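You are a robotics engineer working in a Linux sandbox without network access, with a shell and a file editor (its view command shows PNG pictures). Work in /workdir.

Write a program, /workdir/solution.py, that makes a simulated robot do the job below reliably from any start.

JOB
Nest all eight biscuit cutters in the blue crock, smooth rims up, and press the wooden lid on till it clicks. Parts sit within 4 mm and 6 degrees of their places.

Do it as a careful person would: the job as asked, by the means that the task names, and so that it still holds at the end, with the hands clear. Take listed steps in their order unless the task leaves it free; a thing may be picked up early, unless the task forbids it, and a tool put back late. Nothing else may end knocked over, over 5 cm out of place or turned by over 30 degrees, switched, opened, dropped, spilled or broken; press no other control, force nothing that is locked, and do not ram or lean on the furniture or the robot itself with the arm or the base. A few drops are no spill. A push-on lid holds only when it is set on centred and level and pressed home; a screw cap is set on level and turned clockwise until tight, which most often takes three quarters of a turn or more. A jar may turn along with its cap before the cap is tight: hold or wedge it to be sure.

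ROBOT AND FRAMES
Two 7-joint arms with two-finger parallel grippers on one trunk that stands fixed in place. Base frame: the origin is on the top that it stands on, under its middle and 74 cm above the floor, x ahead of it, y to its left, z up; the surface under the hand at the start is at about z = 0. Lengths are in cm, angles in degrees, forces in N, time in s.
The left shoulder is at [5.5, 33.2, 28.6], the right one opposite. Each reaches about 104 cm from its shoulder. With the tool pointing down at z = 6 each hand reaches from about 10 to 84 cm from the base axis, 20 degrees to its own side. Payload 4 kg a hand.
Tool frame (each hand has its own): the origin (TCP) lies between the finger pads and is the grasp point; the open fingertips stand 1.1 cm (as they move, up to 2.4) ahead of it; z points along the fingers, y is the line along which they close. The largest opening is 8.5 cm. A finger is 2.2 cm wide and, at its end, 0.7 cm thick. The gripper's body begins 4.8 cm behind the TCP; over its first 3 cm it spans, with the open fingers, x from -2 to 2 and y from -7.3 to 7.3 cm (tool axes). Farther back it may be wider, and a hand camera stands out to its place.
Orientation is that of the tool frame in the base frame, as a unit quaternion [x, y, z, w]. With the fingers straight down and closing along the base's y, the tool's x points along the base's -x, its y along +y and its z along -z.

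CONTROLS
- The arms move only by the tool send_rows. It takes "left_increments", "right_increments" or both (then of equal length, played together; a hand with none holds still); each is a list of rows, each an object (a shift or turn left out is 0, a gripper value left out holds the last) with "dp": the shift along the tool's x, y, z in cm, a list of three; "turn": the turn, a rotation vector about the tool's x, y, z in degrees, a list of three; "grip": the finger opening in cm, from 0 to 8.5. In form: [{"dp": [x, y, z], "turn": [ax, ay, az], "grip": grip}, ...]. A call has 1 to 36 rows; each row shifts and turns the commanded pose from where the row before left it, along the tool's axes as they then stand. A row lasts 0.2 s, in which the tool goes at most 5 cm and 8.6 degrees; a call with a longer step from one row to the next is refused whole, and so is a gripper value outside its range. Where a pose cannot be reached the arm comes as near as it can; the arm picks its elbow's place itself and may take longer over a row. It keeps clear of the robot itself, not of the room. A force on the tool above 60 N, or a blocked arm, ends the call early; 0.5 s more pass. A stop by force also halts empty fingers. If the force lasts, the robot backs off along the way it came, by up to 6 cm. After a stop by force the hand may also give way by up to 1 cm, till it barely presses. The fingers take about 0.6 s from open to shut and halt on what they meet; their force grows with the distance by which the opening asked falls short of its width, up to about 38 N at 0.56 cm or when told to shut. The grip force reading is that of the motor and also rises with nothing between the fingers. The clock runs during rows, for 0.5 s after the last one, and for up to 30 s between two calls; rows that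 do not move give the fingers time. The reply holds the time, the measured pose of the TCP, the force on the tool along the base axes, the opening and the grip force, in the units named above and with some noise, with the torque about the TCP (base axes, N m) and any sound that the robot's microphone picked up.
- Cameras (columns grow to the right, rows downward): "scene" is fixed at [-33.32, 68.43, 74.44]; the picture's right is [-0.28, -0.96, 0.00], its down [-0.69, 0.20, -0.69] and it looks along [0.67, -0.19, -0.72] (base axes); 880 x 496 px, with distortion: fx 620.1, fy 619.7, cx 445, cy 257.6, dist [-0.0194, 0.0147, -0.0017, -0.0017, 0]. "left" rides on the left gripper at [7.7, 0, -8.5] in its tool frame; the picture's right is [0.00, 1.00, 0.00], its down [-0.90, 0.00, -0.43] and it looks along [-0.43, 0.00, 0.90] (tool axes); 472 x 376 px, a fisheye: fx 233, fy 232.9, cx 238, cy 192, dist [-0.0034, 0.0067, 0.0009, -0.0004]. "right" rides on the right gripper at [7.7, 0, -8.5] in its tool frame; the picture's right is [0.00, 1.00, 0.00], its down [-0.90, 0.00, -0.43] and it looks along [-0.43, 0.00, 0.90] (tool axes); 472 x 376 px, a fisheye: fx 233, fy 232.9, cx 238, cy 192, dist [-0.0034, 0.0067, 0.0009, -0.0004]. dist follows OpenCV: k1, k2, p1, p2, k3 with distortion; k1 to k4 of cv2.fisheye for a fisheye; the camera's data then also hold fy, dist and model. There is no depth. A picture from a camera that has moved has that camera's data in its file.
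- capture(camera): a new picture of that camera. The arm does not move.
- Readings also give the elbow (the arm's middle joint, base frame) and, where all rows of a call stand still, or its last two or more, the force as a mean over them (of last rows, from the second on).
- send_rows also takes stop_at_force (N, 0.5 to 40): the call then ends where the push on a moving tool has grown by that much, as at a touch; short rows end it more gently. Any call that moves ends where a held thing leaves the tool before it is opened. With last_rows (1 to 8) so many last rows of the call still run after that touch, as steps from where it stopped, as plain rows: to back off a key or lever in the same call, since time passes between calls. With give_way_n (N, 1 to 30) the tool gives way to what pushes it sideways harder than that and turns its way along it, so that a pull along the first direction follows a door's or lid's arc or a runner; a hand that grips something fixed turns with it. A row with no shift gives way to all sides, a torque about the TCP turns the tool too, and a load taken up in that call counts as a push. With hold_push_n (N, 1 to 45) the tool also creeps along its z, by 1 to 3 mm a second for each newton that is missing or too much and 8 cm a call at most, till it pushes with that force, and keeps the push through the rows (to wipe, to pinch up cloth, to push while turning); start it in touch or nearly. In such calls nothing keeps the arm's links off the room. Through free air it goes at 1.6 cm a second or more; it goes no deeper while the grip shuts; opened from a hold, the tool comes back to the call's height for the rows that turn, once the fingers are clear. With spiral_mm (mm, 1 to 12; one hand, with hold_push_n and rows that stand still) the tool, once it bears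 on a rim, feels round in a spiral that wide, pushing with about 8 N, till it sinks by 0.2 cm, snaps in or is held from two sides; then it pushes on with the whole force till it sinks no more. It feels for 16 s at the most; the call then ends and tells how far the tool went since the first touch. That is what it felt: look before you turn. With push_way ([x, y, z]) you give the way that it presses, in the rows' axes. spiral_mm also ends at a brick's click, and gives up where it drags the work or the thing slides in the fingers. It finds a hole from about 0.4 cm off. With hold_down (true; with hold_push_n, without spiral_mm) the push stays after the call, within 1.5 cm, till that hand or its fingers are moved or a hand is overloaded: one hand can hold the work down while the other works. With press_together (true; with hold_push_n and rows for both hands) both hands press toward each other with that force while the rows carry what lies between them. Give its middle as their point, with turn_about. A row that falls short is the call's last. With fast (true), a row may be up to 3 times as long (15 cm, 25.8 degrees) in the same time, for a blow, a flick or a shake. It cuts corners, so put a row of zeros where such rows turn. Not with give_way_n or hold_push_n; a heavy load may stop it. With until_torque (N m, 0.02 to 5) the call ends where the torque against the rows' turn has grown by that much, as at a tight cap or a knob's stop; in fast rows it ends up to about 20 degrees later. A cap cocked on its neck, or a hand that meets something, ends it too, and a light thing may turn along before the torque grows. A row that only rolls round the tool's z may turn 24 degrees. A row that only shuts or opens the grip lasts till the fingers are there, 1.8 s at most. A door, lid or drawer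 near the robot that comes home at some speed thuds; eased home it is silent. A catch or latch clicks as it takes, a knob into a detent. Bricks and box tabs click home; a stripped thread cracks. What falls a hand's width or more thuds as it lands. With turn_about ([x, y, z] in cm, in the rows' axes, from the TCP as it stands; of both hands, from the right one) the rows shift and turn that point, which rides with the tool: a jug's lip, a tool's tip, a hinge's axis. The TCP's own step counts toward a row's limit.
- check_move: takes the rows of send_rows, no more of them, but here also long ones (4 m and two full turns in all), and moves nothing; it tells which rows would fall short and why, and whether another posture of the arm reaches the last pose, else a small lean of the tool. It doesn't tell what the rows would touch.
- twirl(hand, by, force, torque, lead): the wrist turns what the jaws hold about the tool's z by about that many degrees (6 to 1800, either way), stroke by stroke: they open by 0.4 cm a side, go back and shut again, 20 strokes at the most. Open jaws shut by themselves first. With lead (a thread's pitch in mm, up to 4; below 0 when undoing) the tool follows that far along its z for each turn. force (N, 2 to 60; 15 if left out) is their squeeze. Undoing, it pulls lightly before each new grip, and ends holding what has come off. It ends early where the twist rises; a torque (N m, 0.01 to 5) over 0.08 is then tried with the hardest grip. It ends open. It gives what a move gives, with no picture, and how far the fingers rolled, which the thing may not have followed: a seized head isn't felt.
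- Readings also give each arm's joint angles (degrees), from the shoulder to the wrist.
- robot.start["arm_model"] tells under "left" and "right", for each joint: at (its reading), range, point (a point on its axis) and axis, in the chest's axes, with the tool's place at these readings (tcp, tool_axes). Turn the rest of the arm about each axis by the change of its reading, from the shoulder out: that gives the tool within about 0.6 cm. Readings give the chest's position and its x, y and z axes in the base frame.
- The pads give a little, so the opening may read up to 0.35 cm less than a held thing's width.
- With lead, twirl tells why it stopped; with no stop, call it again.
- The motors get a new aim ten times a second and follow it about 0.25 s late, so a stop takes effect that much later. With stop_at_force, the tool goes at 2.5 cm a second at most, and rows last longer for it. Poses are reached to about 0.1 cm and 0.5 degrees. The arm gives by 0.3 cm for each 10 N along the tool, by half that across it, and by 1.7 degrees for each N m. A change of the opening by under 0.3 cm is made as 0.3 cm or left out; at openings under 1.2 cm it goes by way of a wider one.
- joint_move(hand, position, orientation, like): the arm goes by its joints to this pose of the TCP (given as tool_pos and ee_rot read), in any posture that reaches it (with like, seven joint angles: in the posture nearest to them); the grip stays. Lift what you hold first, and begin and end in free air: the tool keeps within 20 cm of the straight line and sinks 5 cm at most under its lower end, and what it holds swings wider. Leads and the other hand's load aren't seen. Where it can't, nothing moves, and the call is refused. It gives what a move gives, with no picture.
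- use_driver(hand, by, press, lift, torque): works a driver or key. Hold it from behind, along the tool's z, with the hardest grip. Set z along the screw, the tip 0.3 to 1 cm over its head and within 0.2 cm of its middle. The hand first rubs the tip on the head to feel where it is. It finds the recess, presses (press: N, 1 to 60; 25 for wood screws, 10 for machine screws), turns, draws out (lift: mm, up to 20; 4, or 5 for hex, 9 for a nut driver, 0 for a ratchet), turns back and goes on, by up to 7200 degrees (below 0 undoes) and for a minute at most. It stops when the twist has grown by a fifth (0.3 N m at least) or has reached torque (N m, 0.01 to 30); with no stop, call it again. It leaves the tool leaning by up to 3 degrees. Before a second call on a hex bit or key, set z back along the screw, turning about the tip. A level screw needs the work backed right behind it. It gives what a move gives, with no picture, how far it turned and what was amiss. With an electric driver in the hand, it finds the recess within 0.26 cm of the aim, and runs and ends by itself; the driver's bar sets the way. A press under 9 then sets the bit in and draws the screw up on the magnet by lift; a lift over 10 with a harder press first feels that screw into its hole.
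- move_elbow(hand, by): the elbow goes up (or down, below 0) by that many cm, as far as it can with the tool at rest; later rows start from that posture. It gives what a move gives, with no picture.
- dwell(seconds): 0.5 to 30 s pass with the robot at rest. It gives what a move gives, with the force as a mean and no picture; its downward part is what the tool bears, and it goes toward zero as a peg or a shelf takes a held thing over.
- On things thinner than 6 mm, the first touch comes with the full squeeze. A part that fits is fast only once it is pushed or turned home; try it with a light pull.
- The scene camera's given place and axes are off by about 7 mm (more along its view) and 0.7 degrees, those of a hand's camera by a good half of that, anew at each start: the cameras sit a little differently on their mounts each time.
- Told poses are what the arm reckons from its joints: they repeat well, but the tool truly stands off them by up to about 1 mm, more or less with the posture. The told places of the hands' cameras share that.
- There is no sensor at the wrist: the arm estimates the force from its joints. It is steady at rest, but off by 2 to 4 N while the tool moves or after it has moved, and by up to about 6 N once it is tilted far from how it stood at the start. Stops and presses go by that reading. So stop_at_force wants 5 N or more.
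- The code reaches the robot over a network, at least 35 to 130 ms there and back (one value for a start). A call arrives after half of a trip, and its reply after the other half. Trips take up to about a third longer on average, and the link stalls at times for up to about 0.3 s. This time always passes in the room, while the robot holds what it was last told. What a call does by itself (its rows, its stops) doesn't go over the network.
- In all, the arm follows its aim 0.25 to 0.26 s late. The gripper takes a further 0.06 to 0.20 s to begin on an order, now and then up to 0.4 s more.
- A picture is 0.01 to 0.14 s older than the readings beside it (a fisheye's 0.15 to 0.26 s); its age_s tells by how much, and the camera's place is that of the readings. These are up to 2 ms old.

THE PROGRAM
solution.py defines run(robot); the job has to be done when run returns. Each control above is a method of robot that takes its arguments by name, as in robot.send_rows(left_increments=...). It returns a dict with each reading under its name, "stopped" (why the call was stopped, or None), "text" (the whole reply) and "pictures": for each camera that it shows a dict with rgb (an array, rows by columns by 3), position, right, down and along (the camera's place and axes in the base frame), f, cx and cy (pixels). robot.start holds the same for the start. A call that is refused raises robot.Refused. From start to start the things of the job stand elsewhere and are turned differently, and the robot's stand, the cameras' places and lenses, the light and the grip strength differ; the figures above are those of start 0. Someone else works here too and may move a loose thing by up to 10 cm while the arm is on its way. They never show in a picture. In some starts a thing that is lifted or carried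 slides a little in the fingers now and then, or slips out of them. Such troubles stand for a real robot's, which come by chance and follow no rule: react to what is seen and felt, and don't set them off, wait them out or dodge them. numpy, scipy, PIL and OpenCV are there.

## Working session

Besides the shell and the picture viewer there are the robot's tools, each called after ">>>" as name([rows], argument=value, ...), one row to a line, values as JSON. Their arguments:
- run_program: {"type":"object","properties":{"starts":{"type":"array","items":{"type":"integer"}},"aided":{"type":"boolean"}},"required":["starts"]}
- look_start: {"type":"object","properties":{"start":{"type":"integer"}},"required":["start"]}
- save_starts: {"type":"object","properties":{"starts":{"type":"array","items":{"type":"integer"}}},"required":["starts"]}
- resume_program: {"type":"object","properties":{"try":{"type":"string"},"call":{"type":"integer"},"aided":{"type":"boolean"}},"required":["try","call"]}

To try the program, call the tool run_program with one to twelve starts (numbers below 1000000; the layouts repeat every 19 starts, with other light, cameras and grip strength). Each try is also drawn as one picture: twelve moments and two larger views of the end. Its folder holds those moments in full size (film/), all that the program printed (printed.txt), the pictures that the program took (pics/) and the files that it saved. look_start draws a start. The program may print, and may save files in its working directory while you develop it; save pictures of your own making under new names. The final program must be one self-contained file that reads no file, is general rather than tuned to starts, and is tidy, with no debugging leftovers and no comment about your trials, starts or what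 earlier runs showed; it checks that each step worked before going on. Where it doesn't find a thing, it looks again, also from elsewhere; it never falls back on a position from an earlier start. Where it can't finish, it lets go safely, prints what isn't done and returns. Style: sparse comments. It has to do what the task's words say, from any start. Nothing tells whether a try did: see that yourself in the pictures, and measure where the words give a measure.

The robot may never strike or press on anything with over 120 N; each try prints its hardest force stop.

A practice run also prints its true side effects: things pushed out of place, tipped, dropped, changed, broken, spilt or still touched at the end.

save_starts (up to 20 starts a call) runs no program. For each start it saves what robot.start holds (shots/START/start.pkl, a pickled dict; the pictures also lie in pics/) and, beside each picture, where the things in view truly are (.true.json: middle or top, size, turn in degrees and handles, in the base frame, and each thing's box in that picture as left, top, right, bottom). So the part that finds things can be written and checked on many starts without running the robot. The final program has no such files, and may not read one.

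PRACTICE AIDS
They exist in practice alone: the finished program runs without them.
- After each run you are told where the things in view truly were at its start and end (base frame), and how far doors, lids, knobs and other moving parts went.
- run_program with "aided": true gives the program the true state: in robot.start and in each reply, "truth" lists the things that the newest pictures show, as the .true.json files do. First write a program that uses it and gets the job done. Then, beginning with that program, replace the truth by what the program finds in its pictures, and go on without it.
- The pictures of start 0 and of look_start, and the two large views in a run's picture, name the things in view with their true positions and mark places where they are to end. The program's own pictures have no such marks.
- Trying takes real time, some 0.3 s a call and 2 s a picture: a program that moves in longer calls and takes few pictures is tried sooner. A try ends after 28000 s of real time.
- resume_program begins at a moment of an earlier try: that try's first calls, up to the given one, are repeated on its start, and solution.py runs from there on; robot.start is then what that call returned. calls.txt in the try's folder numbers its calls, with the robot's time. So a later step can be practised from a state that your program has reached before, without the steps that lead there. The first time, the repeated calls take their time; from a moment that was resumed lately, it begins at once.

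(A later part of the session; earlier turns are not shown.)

View /workdir/v/sc0.png

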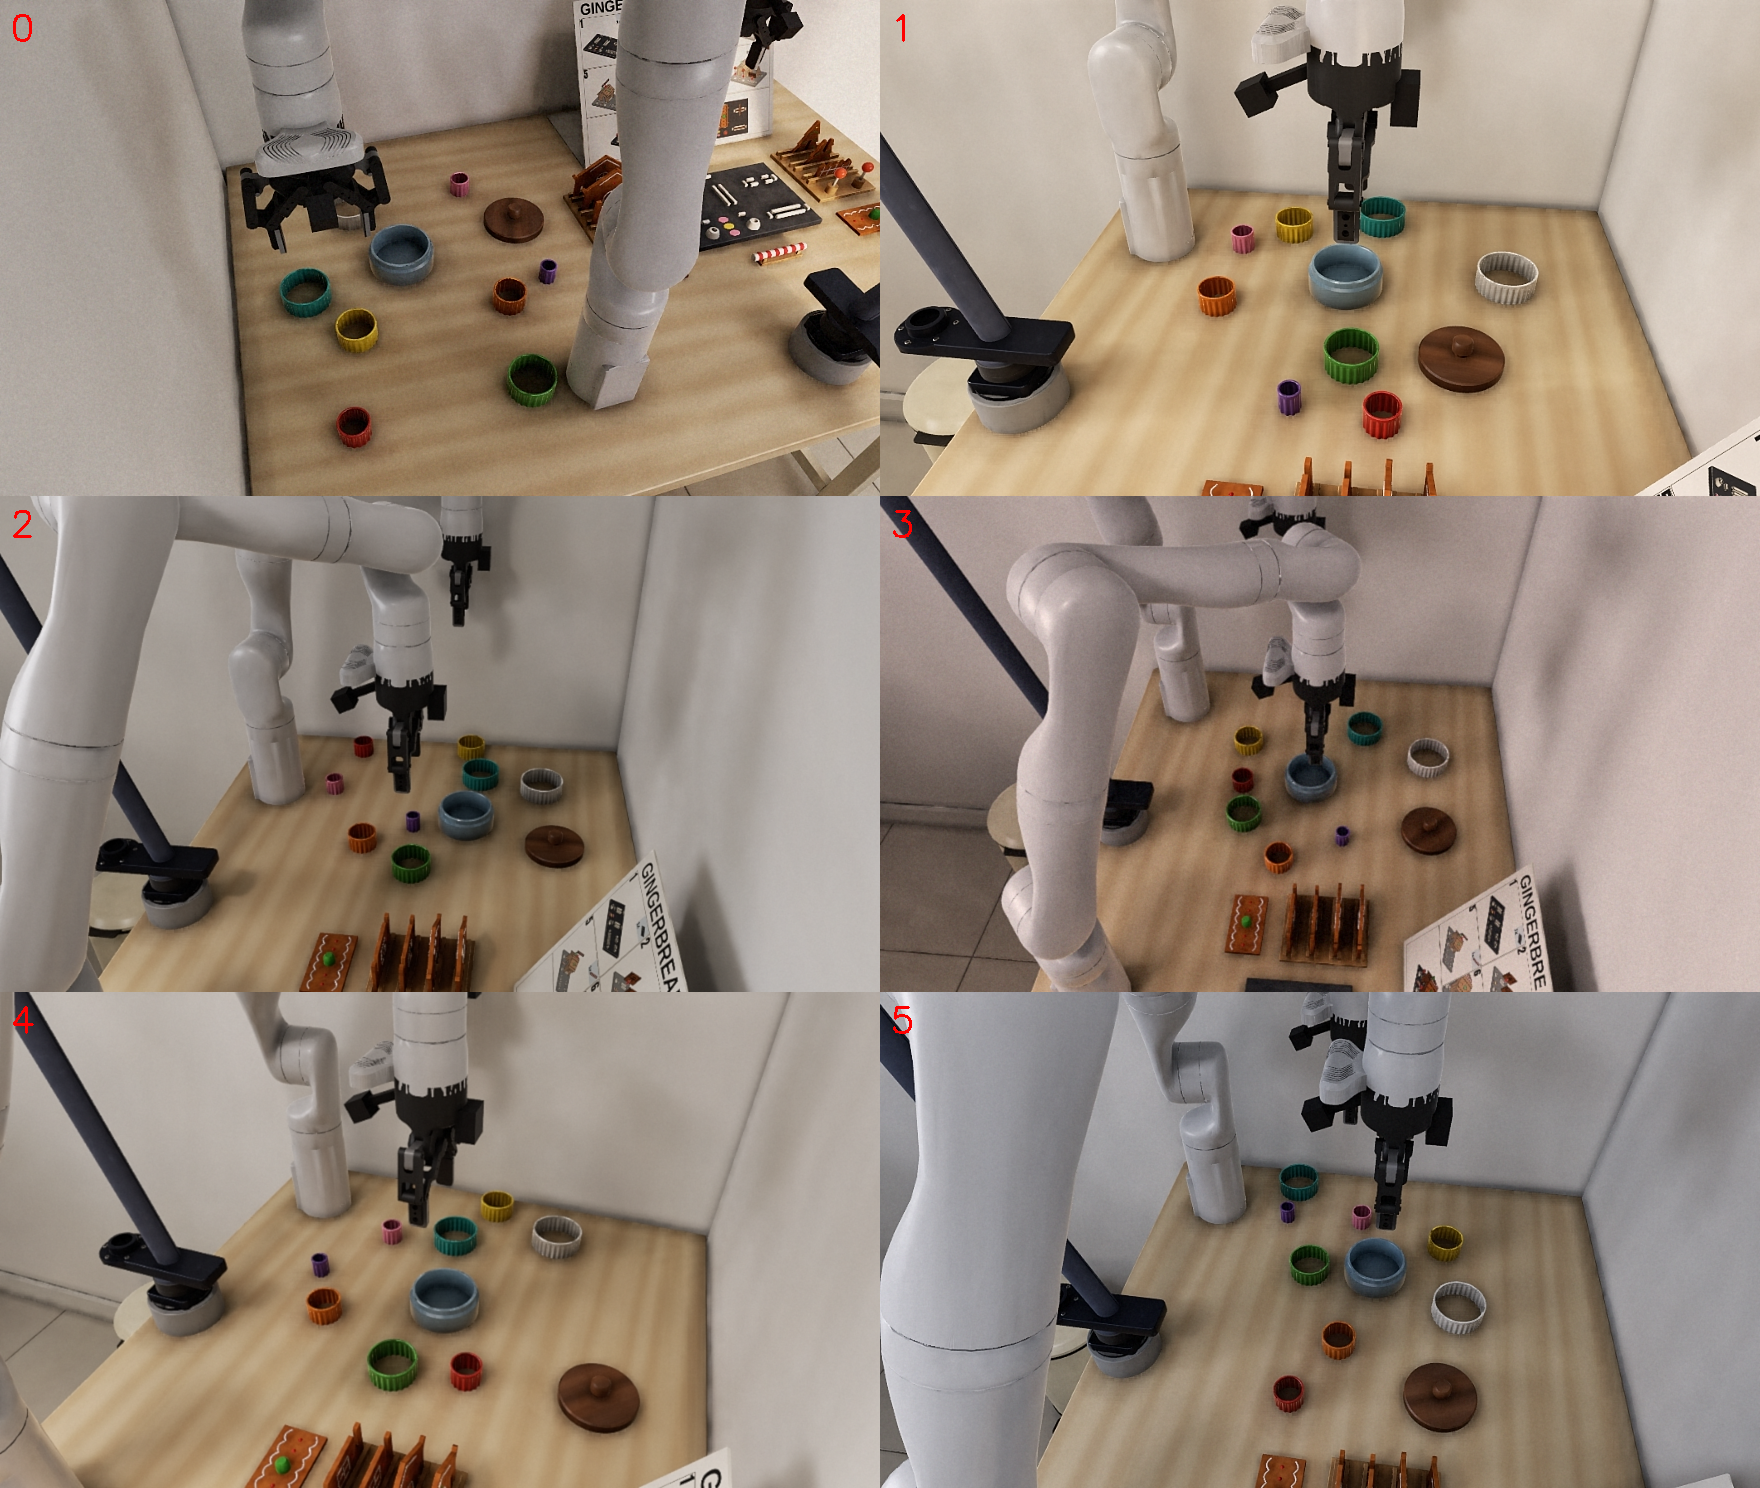

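View /workdir/v/sc1.png

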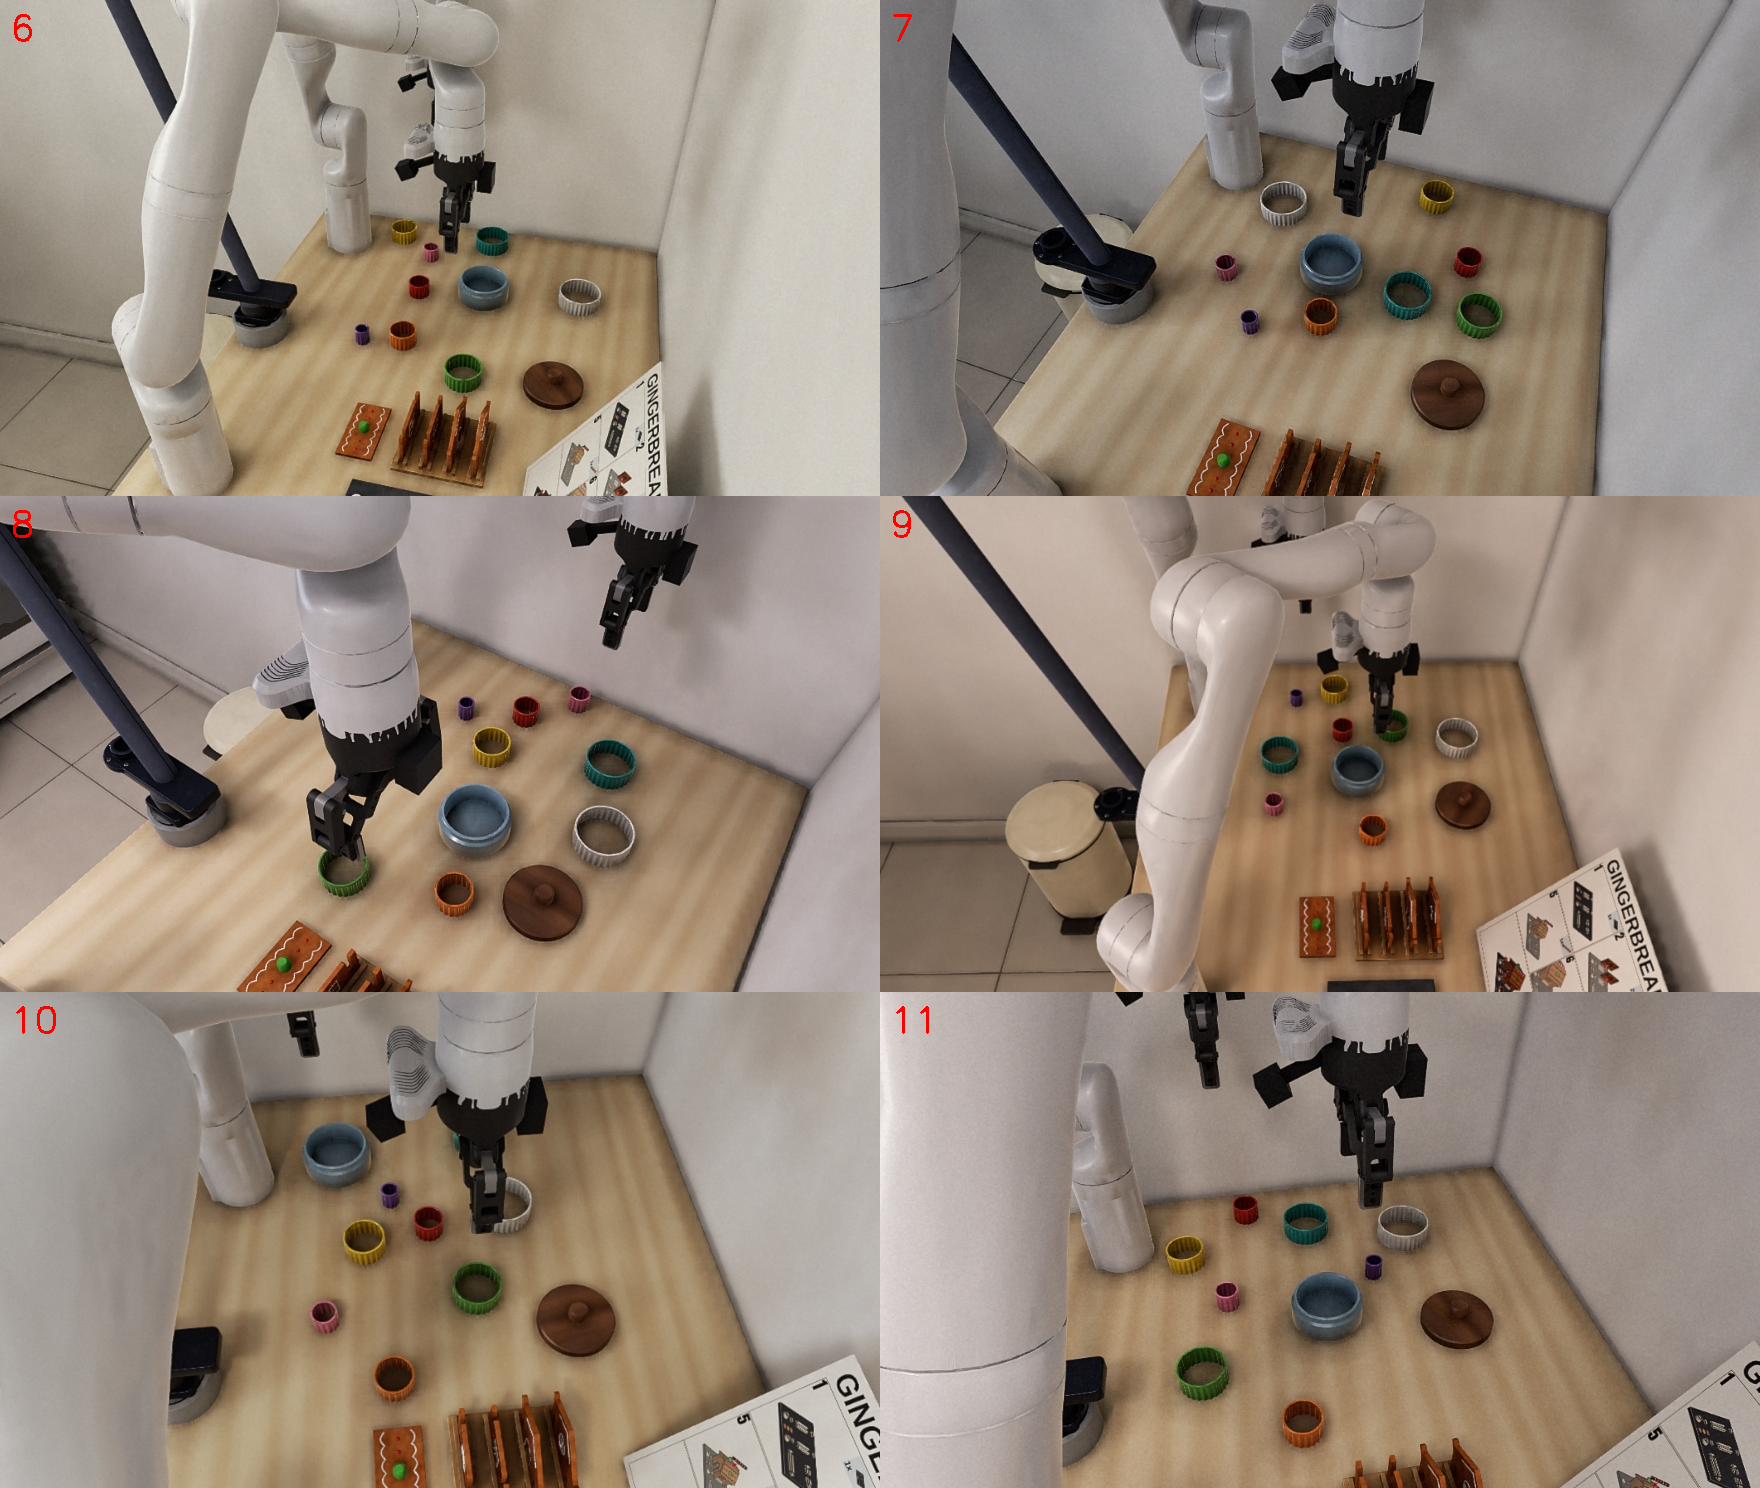

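View /workdir/v/sc2.png

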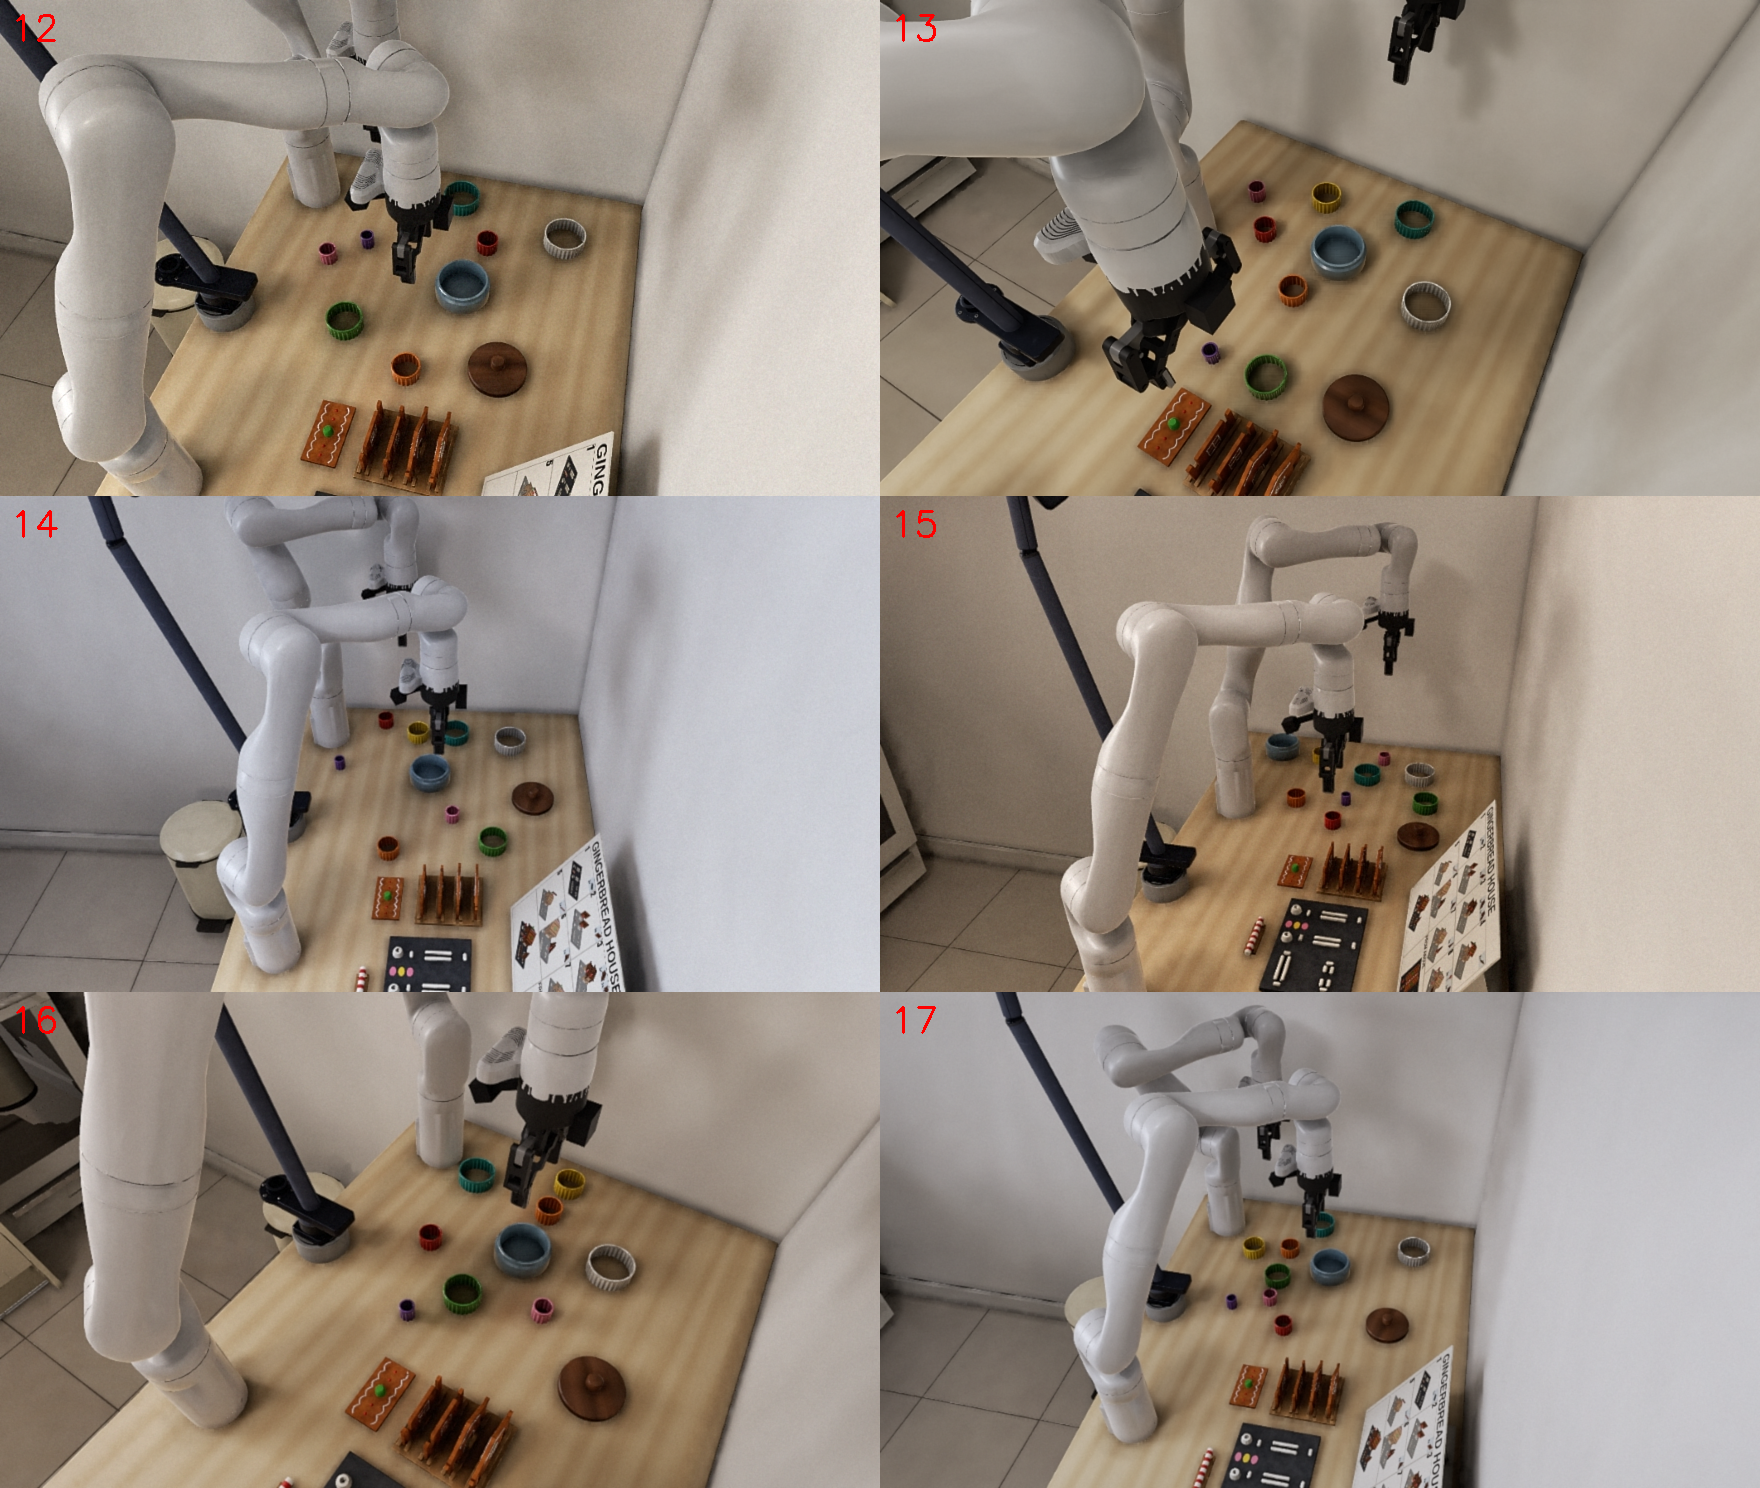

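```bash
cd /workdir; python3 -c "
import pickle,cv2,numpy as np
ims=[]
for s in range(1,13):
    st=pickle.load(open(f'shots/{s}/start.pkl','rb'))
    im=st['pictures']['left']['rgb'][:,:,::-1].copy(); cv2.putText(im,str(s),(10,40),0,1.2,(0,0,255),2); ims.append(im)
cv2.imwrite(f'v/l.png',np.vstack([np.hstack(ims[i:i+4]) for i in (0,4,8)]))
for s in range(19):
    st=pickle.load(open(f'shots/{s}/start.pkl','rb'))
    p=st['pictures']['left'];q=st['pictures']['right'];c=st['pictures']['scene']
    print(s,p['rgb'].shape,p['f'],p['fy'],p['cx'],p['cy'],p['dist'],p['model'],np.round(p['position']-np.array(st['left_tool_pos']),2),p['along'],'|',q['f'],c['f'],c['rgb'].shape,c['model'])
"
```

```text
0 (376, 472, 3) 233.0 232.9 238.0 192.0 [-0.0034  0.0067  0.0009 -0.0004] fisheye [-7.69  0.04  8.53] [ 0.4289 -0.0016 -0.9034] | 233.0 620.1 (496, 880, 3) radial
1 (376, 472, 3) 233.0 232.9 238.0 192.0 [-0.0034  0.0067  0.0009 -0.0004] fisheye [-7.55 -0.04  8.31] [ 4.296e-01  8.000e-04 -9.030e-01] | 233.0 665.5 (496, 880, 3) radial
2 (376, 472, 3) 233.0 232.9 238.0 192.0 [-0.0034  0.0067  0.0009 -0.0004] fisheye [-7.65  0.01  8.52] [ 4.308e-01  3.000e-04 -9.025e-01] | 233.0 665.5 (496, 880, 3) radial
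3 (376, 472, 3) 233.0 232.9 238.0 192.0 [-0.0034  0.0067  0.0009 -0.0004] fisheye [-7.77 -0.02  8.5 ] [ 0.4325  0.0015 -0.9016] | 233.0 665.5 (496, 880, 3) radial
4 (376, 472, 3) 233.0 232.9 238.0 192.0 [-0.0034  0.0067  0.0009 -0.0004] fisheye [-7.73 -0.02  8.52] [ 4.294e-01  2.000e-04 -9.031e-01] | 233.0 605.6 (496, 880, 3) radial
5 (376, 472, 3) 233.0 232.9 238.0 192.0 [-0.0034  0.0067  0.0009 -0.0004] fisheye [-7.73 -0.02  8.5 ] [ 4.314e-01  2.000e-04 -9.022e-01] | 233.0 581.9 (496, 880, 3) radial
6 (376, 472, 3) 233.0 232.9 238.0 192.0 [-0.0034  0.0067  0.0009 -0.0004] fisheye [-7.71  0.09  8.52] [ 4.303e-01  7.000e-04 -9.027e-01] | 233.0 665.5 (496, 880, 3) radial
7 (376, 472, 3) 233.0 232.9 238.0 192.0 [-0.0034  0.0067  0.0009 -0.0004] fisheye [-7.7   0.04  8.51] [ 4.305e-01  5.000e-04 -9.026e-01] | 233.0 578.8 (496, 880, 3) radial
8 (376, 472, 3) 233.0 232.9 238.0 192.0 [-0.0034  0.0067  0.0009 -0.0004] fisheye [-7.65  0.05  8.5 ] [ 4.285e-01 -6.000e-04 -9.035e-01] | 233.0 622.1 (496, 880, 3) radial
9 (376, 472, 3) 233.0 232.9 238.0 192.0 [-0.0034  0.0067  0.0009 -0.0004] fisheye [-7.76 -0.04  8.53] [ 0.4297  0.0013 -0.9029] | 233.0 665.5 (496, 880, 3) radial
10 (376, 472, 3) 233.0 232.9 238.0 192.0 [-0.0034  0.0067  0.0009 -0.0004] fisheye [-7.73 -0.06  8.55] [ 4.296e-01 -1.000e-04 -9.030e-01] | 233.0 665.5 (496, 880, 3) radial
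11 (376, 472, 3) 233.0 232.9 238.0 192.0 [-0.0034  0.0067  0.0009 -0.0004] fisheye [-7.67  0.05  8.53] [ 0.4311  0.0014 -0.9023] | 233.0 638.1 (496, 880, 3) radial
12 (376, 472, 3) 233.0 232.9 238.0 192.0 [-0.0034  0.0067  0.0009 -0.0004] fisheye [-7.71 -0.06  8.51] [ 4.305e-01 -6.000e-04 -9.027e-01] | 233.0 665.5 (496, 880, 3) radial
13 (376, 472, 3) 233.0 232.9 238.0 192.0 [-0.0034  0.0067  0.0009 -0.0004] fisheye [-7.64  0.02  8.53] [ 4.293e-01 -1.000e-04 -9.031e-01] | 233.0 519.9 (496, 880, 3) radial
14 (376, 472, 3) 233.0 232.9 238.0 192.0 [-0.0034  0.0067  0.0009 -0.0004] fisheye [-7.68 -0.05  8.54] [ 0.4302 -0.0012 -0.9028] | 233.0 665.5 (496, 880, 3) radial
15 (376, 472, 3) 233.0 232.9 238.0 192.0 [-0.0034  0.0067  0.0009 -0.0004] fisheye [-7.71  0.02  8.53] [ 0.431  -0.002  -0.9023] | 233.0 665.5 (496, 880, 3) radial
16 (376, 472, 3) 233.0 232.9 238.0 192.0 [-0.0034  0.0067  0.0009 -0.0004] fisheye [-7.64 -0.03  8.51] [ 0.4313  0.0015 -0.9022] | 233.0 535.1 (496, 880, 3) radial
17 (376, 472, 3) 233.0 232.9 238.0 192.0 [-0.0034  0.0067  0.0009 -0.0004] fisheye [-7.65 -0.08  8.55] [ 0.4291 -0.0017 -0.9032] | 233.0 665.5 (496, 880, 3) radial
18 (376, 472, 3) 233.0 232.9 238.0 192.0 [-0.0034  0.0067  0.0009 -0.0004] fisheye [-7.64  0.04  8.48] [ 4.315e-01 -6.000e-04 -9.021e-01] | 233.0 610.9 (496, 880, 3) radial
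```

View /workdir/v/l.png

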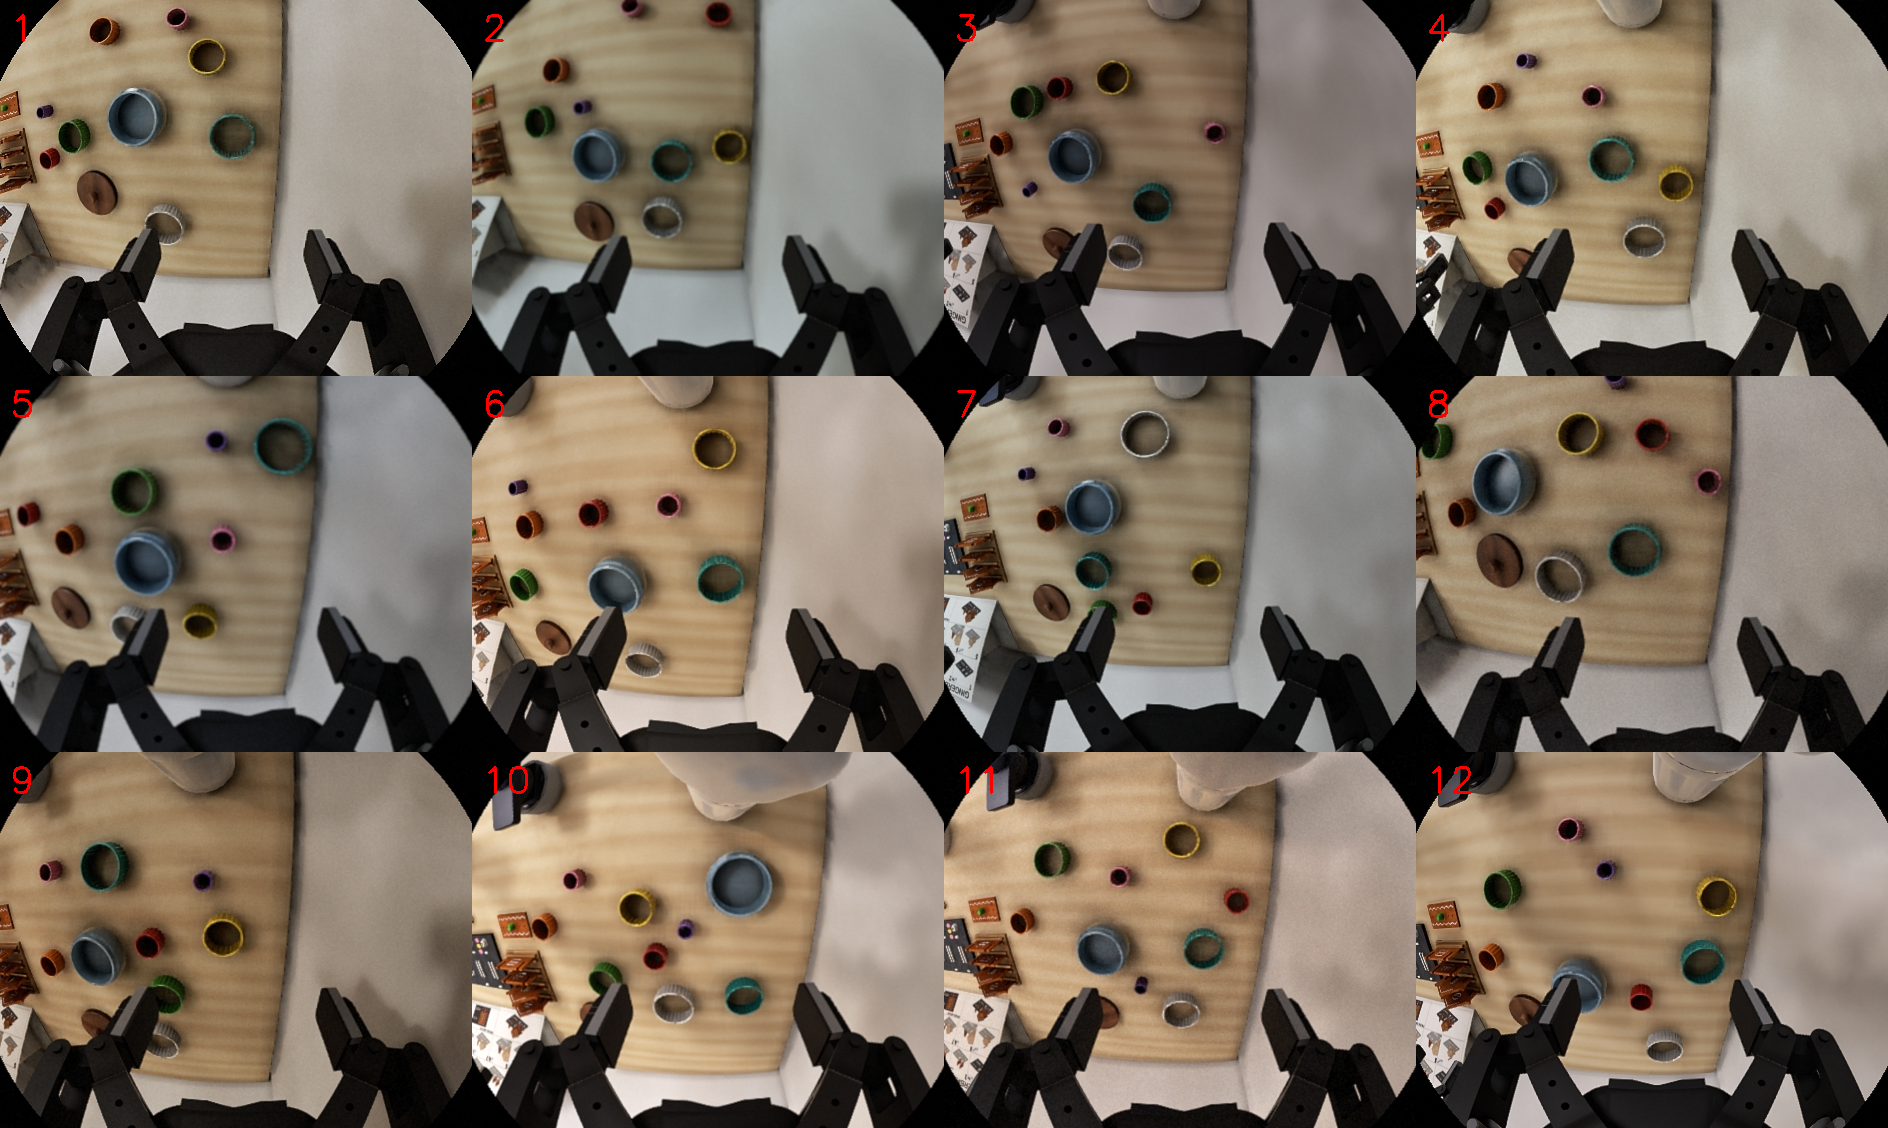

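```bash
cd /workdir; cat > devlib.py <<'E'
import numpy as np, time, pickle
from scipy.spatial.transform import Rotation as Ro
def Rdown(yaw=0,pitch=0):
    return Ro.from_euler('z',yaw,degrees=True)*Ro.from_quat([0,1,0,0])*Ro.from_euler('y',pitch,degrees=True)
class Dev:
    def __init__(s,robot):
        s.r=robot; s.last=robot.start; s.log=[]
    def pose(s,h): return np.array(s.last[h+'_tool_pos']),Ro.from_quat(s.last[h+'_ee_rot'])
    def note(s,tag,res,t0,h):
        s.last=res if h+'_tool_pos' in res else s.last
        print(tag,'%.1fs'%(time.time()-t0),{k:res.get(k) for k in ['clock','stopped',h+'_tool_pos',h+'_ee_rot',h+'_wrist_force',h+'_width',h+'_grip_force',h+'_joint angles']},list(res.get('pictures',{})))
        s.log.append((tag,res))
    def rows(s,h,p,R=None,step=4.0,rs=7.0,grip=None,still=0):
        p0,R0=s.pose(h)
        if R is None: R=R0
        p=np.array(p,float); rv=(R0.inv()*R).as_rotvec()
        n=int(max(1,np.ceil(np.linalg.norm(p-p0)/step),np.ceil(np.degrees(np.linalg.norm(rv))/rs)))
        rows=[]
        for i in range(n):
            Ri=R0*Ro.from_rotvec(rv*i/n)
            row={'dp':Ri.inv().apply((p-p0)/n).tolist(),'turn':np.degrees(rv/n).tolist()}
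            if grip is not None: row['grip']=grip
            rows.append(row)
        return rows+[{'dp':[0,0,0]}]*still
    def go(s,h,p,R=None,step=4.0,rs=7.0,grip=None,still=0,tag='go',**kw):
        t0=time.time()
        res=s.r.send_rows(**{h+'_increments':s.rows(h,p,R,step,rs,grip,still)},**kw)
        s.note(tag+' '+str(np.round(p,2)),res,t0,h); return res
    def grip(s,h,w):
        t0=time.time(); res=s.r.send_rows(**{h+'_increments':[{'grip':w}]}); s.note('grip %.2f'%w,res,t0,h); return res
    def cap(s,c,tag='cap'):
        t0=time.time(); res=s.r.capture(camera=c); print(tag,c,'%.1fs'%(time.time()-t0),list(res)); s.log.append((tag,res)); return res
    def save(s): pickle.dump(s.log,open('log.pkl','wb'))
E
cat devlib.py > solution.py; cat >> solution.py <<'E'
def run(robot):
    d=Dev(robot)
    print(robot.start['truth'])
    T={t['name'].split()[0]:np.array(t['centre']) for t in robot.start['truth']} if isinstance(robot.start['truth'],list) else {t['name'].split()[0]:np.array(t['centre']) for t in robot.start['truth']['things']}
    h='right'
    g=T['green']
    r=d.go(h,[g[0],g[1],12],Rdown(0)); print(r['text'])
    d.cap(h)
    d.go(h,[g[0],g[1],6],Rdown(0)); d.cap(h)
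    d.go(h,[g[0]+6,g[1],6],Rdown(0)); d.cap(h)
    d.go(h,[g[0]+6,g[1],9],Rdown(0))
    c=T['stoneware']
    d.go(h,[c[0]+6,c[1],8],Rdown(0)); d.cap(h)
    d.go(h,[c[0],c[1],8],Rdown(0)); d.cap(h)
    l=T['wooden']
    d.go(h,[l[0],l[1],8],Rdown(0)); d.cap(h)
    d.go(h,[l[0]-6,l[1],12],Rdown(0))
    d.go(h,[l[0]-5,l[1],7],Rdown(0,-30)); d.cap(h); d.cap('scene')
    print(robot.check_move(right_increments=[{'dp':[0,0,-10]},{'dp':[0,80,0]}]))
    d.save()
E
```

```text
(no output)
```

>>> run_program(starts=[1], aided=true)

```text
start 1: the program ran to its end; ended at 12 s after 18 calls; force stops 0; side effects: none; picture: runs/002_start1/film.png
truly, at the start (base frame, cm): stoneware crock middle [34.9, 25.6, 2.2], turned -66.0 degrees; white biscuit cutter middle [57.2, 28.3, 1.6], turned -158.0 degrees; teal biscuit cutter middle [39.0, 42.4, 1.6], turned -170.0 degrees; green biscuit cutter middle [37.1, 10.3, 1.6], turned 175.0 degrees; yellow biscuit cutter middle [25.5, 38.5, 1.6], turned -15.0 degrees; orange biscuit cutter middle [18.0, 19.7, 1.6], turned -124.0 degrees; red biscuit cutter middle [41.4, 1.4, 1.6], turned -28.0 degrees; pink biscuit cutter middle [18.3, 33.7, 1.6], turned 78.0 degrees; purple biscuit cutter middle [30.8, 2.7, 1.6], turned 64.0 degrees; wooden lid middle [50.5, 12.4, 1.8], turned 171.0 degrees; gingerbread door gable middle [42.4, -13.8, 5.2], turned -90.0 degrees; gingerbread side wall middle [38.6, -13.8, 3.6], turned -90.0 degrees; gingerbread side wall middle [34.8, -13.8, 3.6], turned -90.0 degrees; gingerbread back gable middle [46.2, -13.8, 5.2], turned -90.0 degrees; wall biscuit holder middle [40.5, -13.8, 0.9], turned -90.0 degrees; gingerbread roof panel middle [27.0, -13.8, 1.1], turned 0.0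 degrees
truly, at the end (base frame, cm): stoneware crock middle [34.9, 25.6, 2.2], turned -66.0 degrees; white biscuit cutter middle [57.2, 28.3, 1.6], turned -158.0 degrees; teal biscuit cutter middle [39.0, 42.4, 1.6], turned -170.0 degrees; green biscuit cutter middle [37.1, 10.3, 1.6], turned 175.0 degrees; yellow biscuit cutter middle [25.5, 38.5, 1.6], turned -15.0 degrees; orange biscuit cutter middle [18.0, 19.7, 1.6], turned -124.0 degrees; red biscuit cutter middle [41.4, 1.4, 1.6], turned -28.0 degrees; pink biscuit cutter middle [18.3, 33.7, 1.6], turned 78.0 degrees; purple biscuit cutter middle [30.8, 2.7, 1.6], turned 64.0 degrees; wooden lid middle [50.5, 12.4, 1.8], turned 171.0 degrees; gingerbread back gable middle [46.2, -13.8, 5.2], turned -90.0 degrees; gingerbread door gable middle [42.4, -13.8, 5.2], turned -90.0 degrees; gingerbread side wall middle [38.6, -13.8, 3.6], turned -90.0 degrees; wall biscuit holder middle [40.5, -13.8, 0.9], turned -90.0 degrees; gingerbread side wall middle [34.8, -13.8, 3.6], turned -90.0 degrees; gingerbread roof panel middle [27.0, -13.8, 1.1], turned 0.0 degrees
and 0.0 degrees; no clear posture reaches the last pose from here)', 'right hand would fall short': 'row 2 (row 2: joint 4 at its end (1 is at the shoulder); short by 55.8 cm and 0.0 degrees; no clear posture reaches the last pose from here)', 'truth': [{'name': 'stoneware crock', 'centre': [34.9, 25.6, 2.2], 'size': [10.4, 10.4, 4.4], 'yaw': -66.0, 'tilt': 0, 'foot_top_z': [0.0, 4.4]}, {'name': 'white biscuit cutter', 'centre': [57.2, 28.3, 1.6], 'size': [8.3, 8.3, 3.2], 'yaw': -158.0, 'tilt': 0, 'foot_top_z': [0.0, 3.2]}, {'name': 'teal biscuit cutter', 'centre': [39.0, 42.4, 1.6], 'size': [7.5, 7.5, 3.2], 'yaw': -170.0, 'tilt': 0, 'foot_top_z': [0.0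, 3.2]}, {'name': 'green biscuit cutter', 'centre': [37.1, 10.3, 1.6], 'size': [6.7, 6.6, 3.2], 'yaw': 175.0, 'tilt': 0, 'foot_top_z': [0.0, 3.2]}, {'name': 'yellow biscuit cutter', 'centre': [25.5, 38.5, 1.6], 'size': [5.9, 5.9, 3.2], 'yaw': -15.0, 'tilt': 0, 'foot_top_z': [0.0, 3.2]}, {'name': 'orange biscuit cutter', 'centre': [18.0, 19.7, 1.6], 'size': [5.1, 5.0, 3.2], 'yaw': -124.0, 'tilt': 0, 'foot_top_z': [0.0, 3.2]}, {'name': 'red biscuit cutter', 'centre': [41.4, 1.4, 1.6], 'size': [4.3, 4.3, 3.2], 'yaw': -28.0, 'tilt': 0, 'foot_top_z': [0.0, 3.2]}, {'name': 'pink biscuit cutter', 'centre': [18.3, 33.7, 1.6], 'size': [3.5, 3.4, 3.2], 'yaw': 78.0, 'tilt': 0, 'foot_top_z': [0.0, 3.2]}, {'name': 'purple biscuit cutter', 'centre': [30.8, 2.7, 1.6], 'size': [2.7, 2.7, 3.2], 'yaw': 64.0, 'tilt': 0, 'foot_top_z': [0.0, 3.2]}, {'name': 'wooden lid', 'centre': [50.5, 12.4, 1.8], 'size': [10.5, 10.5, 3.6], 'yaw': 171.0, 'tilt': 0, 'foot_top_z': [0.0, 3.6]}, {'name': 'gingerbread back gable', 'centre': [46.2, -13.8, 5.2], 'size': [11.8, 0.6, 8.7], 'yaw': -90.0, 'tilt': 0, 'foot_top_z': [0.8, 9.5]}, {'name': 'gingerbread door gable', 'centre': [42.4, -13.8, 5.2], 'size': [11.8, 0.6, 8.7], 'yaw': -90.0, 'tilt': 0, 'foot_top_z': [0.8, 9.5]}, {'name': 'gingerbread side wall', 'centre': [38.6, -13.8, 3.6], 'size': [10.0, 0.6, 5.6], 'yaw': -90.0, 'tilt': 0, 'foot_top_z': [0.8, 6.4]}, {'name': 'wall biscuit holder', 'centre': [40.5, -13.8, 0.9], 'size': [12.4, 14.5, 1.7], 'yaw': -90.0, 'tilt': 0, 'foot_top_z': [0.0, 1.7]}, {'name': 'gingerbread side wall', 'centre': [34.8, -13.8, 3.6], 'size': [10.0, 0.6, 5.6], 'yaw': -90.0, 'tilt': 0, 'foot_top_z': [0.8, 6.4]}, {'name': 'gingerbread roof panel', 'centre': [27.0, -13.8, 1.1], 'size': [5.9, 10.8, 2.1], 'yaw': 0.0, 'tilt': 0, 'foot_top_z':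 [0.0, 2.1]}], 'pictures': {}}
```

```bash
cd /workdir; ls runs/002_start1 runs/002_start1/pics; cut -c1-520 runs/002_start1/printed.txt | tail -n +2; cat runs/002_start1/calls.txt | cut -c1-200
```

```text
runs/002_start1:
calls.txt
film
film.png
log.pkl
pics
printed.txt
solution.py

runs/002_start1/pics:
000_left.json
000_left.png
000_right.json
000_right.png
000_scene.json
000_scene.png
002_right.json
002_right.png
004_right.json
004_right.png
006_right.json
006_right.png
010_right.json
010_right.png
012_right.json
012_right.png
014_right.json
014_right.png
018_right.json
018_right.png
019_scene.json
019_scene.png
go [37.1 10.3 12. ] 2.1s {'clock': 1.6, 'stopped': None, 'right_tool_pos': [37.07, 10.39, 11.94], 'right_ee_rot': [0.0, 1.0, -0.001, 0.0], 'right_wrist_force': [-0.8, 0.1, 0.1], 'right_width': 8.51, 'right_grip_force': 0.0, 'right_joint angles': [53.8, 40.7, -0.7, 83.4, 0.7, 56.1, 125.3]} []
clock: 1.6
left_tool_pos: [38.99, 43.05, 31.49]
left_ee_rot: [0.0, 1.0, 0.0, 0.0]
left_wrist_force: [-0.3, 0.2, -0.2]
left_moment: [-0.06, -0.04, -0.02]
left_width: 8.51
left_grip_force: 0.2
left_joint angles: [6.8, 5.4, 26.5, 99.9, -2.4, 75.3, -159.7]
left_elbow: [10.3, 33.1, 70.41]
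right_tool_pos: [37.07, 10.39, 11.94]
right_ee_rot: [0.0, 1.0, -0.001, 0.0]
right_wrist_force: [-0.8, 0.1, 0.1]
right_moment: [-0.02, -0.27, -0.22]
right_width: 8.51
right_grip_force: 0.0
right_joint angles: [53.8, 40.7, -0.7, 83.4, 0.7, 56.1, 125.3]
right_elbow: [22.6, -11.2, 60.51]
right joints allow a turn about the tool's z of: [350.0, -90.0]
chest position: [-0.01, 0.0, 28.59]
chest axes: [[1.0, 0.0, 0.0], [0.0, 1.0, 0.0], [0.0, 0.0, 1.0]]
cap right 1.4s ['stopped', 'text', 'taken', 'truth', 'pictures']
go [37.1 10.3  6. ] 0.9s {'clock': 2.6, 'stopped': None, 'right_tool_pos': [37.11, 10.24, 6.01], 'right_ee_rot': [0.0, 1.0, 0.0, 0.0], 'right_wrist_force': [-1.7, 0.5, 2.0], 'right_width': 8.51, 'right_grip_force': 0.1, 'right_joint angles': [53.3, 45.5, -1.5, 86.7, 1.4, 47.8, 124.8]} []
cap right 1.1s ['stopped', 'text', 'taken', 'truth', 'pictures']
go [43.1 10.3  6. ] 0.8s {'clock': 3.7, 'stopped': None, 'right_tool_pos': [43.16, 10.29, 6.04], 'right_ee_rot': [-0.001, 1.0, 0.0, -0.001], 'right_wrist_force': [-0.6, 0.4, 1.1], 'right_width': 8.51, 'right_grip_force': 0.1, 'right_joint angles': [48.8, 49.5, -0.8, 77.5, 0.6, 53.1, 130.4]} []
cap right 0.9s ['stopped', 'text', 'taken', 'truth', 'pictures']
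go [43.1 10.3  9. ] 0.6s {'clock': 4.5, 'stopped': None, 'right_tool_pos': [42.98, 10.3, 8.96], 'right_ee_rot': [0.0, 1.0, 0.0, 0.0], 'right_wrist_force': [0.2, -0.2, 0.0], 'right_width': 8.51, 'right_grip_force': 0.2, 'right_joint angles': [48.7, 47.0, -1.1, 76.6, 1.0, 56.5, 130.0]} []
go [40.9 25.6  8. ] 1.1s {'clock': 5.9, 'stopped': None, 'right_tool_pos': [40.97, 25.63, 8.05], 'right_ee_rot': [0.0, 1.0, -0.002, 0.0], 'right_wrist_force': [-0.9, -0.1, 0.2], 'right_width': 8.51, 'right_grip_force': 0.1, 'right_joint angles': [59.1, 64.3, 0.0, 40.1, 0.1, 75.8, 120.8]} []
cap right 1.5s ['stopped', 'text', 'taken', 'truth', 'pictures']
go [34.9 25.6  8. ] 1.0s {'clock': 6.9, 'stopped': None, 'right_tool_pos': [34.95, 25.52, 7.97], 'right_ee_rot': [0.001, 1.0, 0.004, 0.002], 'right_wrist_force': [0.4, -0.1, 1.2], 'right_width': 8.51, 'right_grip_force': 0.1, 'right_joint angles': [63.3, 58.4, -0.7, 53.5, 0.7, 67.6, 116.0]} []
cap right 1.1s ['stopped', 'text', 'taken', 'truth', 'pictures']
go [50.5 12.4  8. ] 1.5s {'clock': 8.8, 'stopped': None, 'right_tool_pos': [50.49, 12.41, 8.0], 'right_ee_rot': [-0.001, 1.0, 0.001, -0.001], 'right_wrist_force': [0.4, 0.7, 2.1], 'right_width': 8.51, 'right_grip_force': 0.1, 'right_joint angles': [44.7, 56.2, -1.6, 58.3, 1.3, 65.4, 134.0]} []
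cap right 1.0s ['stopped', 'text', 'taken', 'truth', 'pictures']
go [44.5 12.4 12. ] 0.9s {'clock': 10.0, 'stopped': None, 'right_tool_pos': [44.45, 12.42, 12.07], 'right_ee_rot': [0.0, 1.0, -0.001, 0.0], 'right_wrist_force': [1.7, 1.2, -0.6], 'right_width': 8.51, 'right_grip_force': 0.0, 'right_joint angles': [49.4, 48.0, -0.5, 67.9, 0.5, 64.1, 130.0]} []
go [45.5 12.4  7. ] 1.1s {'clock': 11.5, 'stopped': None, 'right_tool_pos': [45.49, 12.42, 6.97], 'right_ee_rot': [0.0, 0.966, 0.001, 0.258], 'right_wrist_force': [-1.8, 1.9, 0.6], 'right_width': 8.51, 'right_grip_force': 0.0, 'right_joint angles': [75.4, 48.0, 22.3, 92.7, 20.8, 28.4, 100.5]} []
cap right 1.5s ['stopped', 'text', 'taken', 'truth', 'pictures']
cap scene 1.1s ['stopped', 'text', 'taken', 'truth', 'pictures']
{'stopped': None, 'text': 'right hand would fall short: row 2 (row 2: joint 4 at its end (1 is at the shoulder); short by 55.8 cm and 0.0 degrees; no clear posture reaches the last pose from here)', 'right hand would fall short': 'row 2 (row 2: joint 4 at its end (1 is at the shoulder); short by 55.8 cm and 0.0 degrees; no clear posture reaches the last pose from here)', 'truth': [{'name': 'stoneware crock', 'centre': [34.9, 25.6, 2.2], 'size': [10.4, 10.4, 4.4], 'yaw': -66.0, 'tilt': 0, 'foot_top_z': [0.0, 4.4]}, 
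1 1.6 s send_rows
2 1.6 s capture
3 2.6 s send_rows
4 2.7 s capture
5 3.7 s send_rows
6 3.7 s capture
7 4.5 s send_rows
8 5.9 s send_rows
9 6.0 s capture
10 6.9 s send_rows
11 7.0 s capture
12 8.8 s send_rows
13 8.8 s capture
14 10.0 s send_rows
15 11.5 s send_rows
16 11.6 s capture
17 11.7 s capture
18 11.8 s check_move
```

```bash
cd /workdir; python3 -c "
import cv2,numpy as np
d='runs/002_start1/pics/'
ims=[cv2.resize(cv2.imread(d+f'{n:03d}_right.png'),None,fx=2,fy=2,interpolation=cv2.INTER_CUBIC) for n in (4,6,10,18)]
cv2.imwrite('v/a.png',np.vstack([np.hstack(ims[:2]),np.hstack(ims[2:])]))
"
```

```text
(no output)
```

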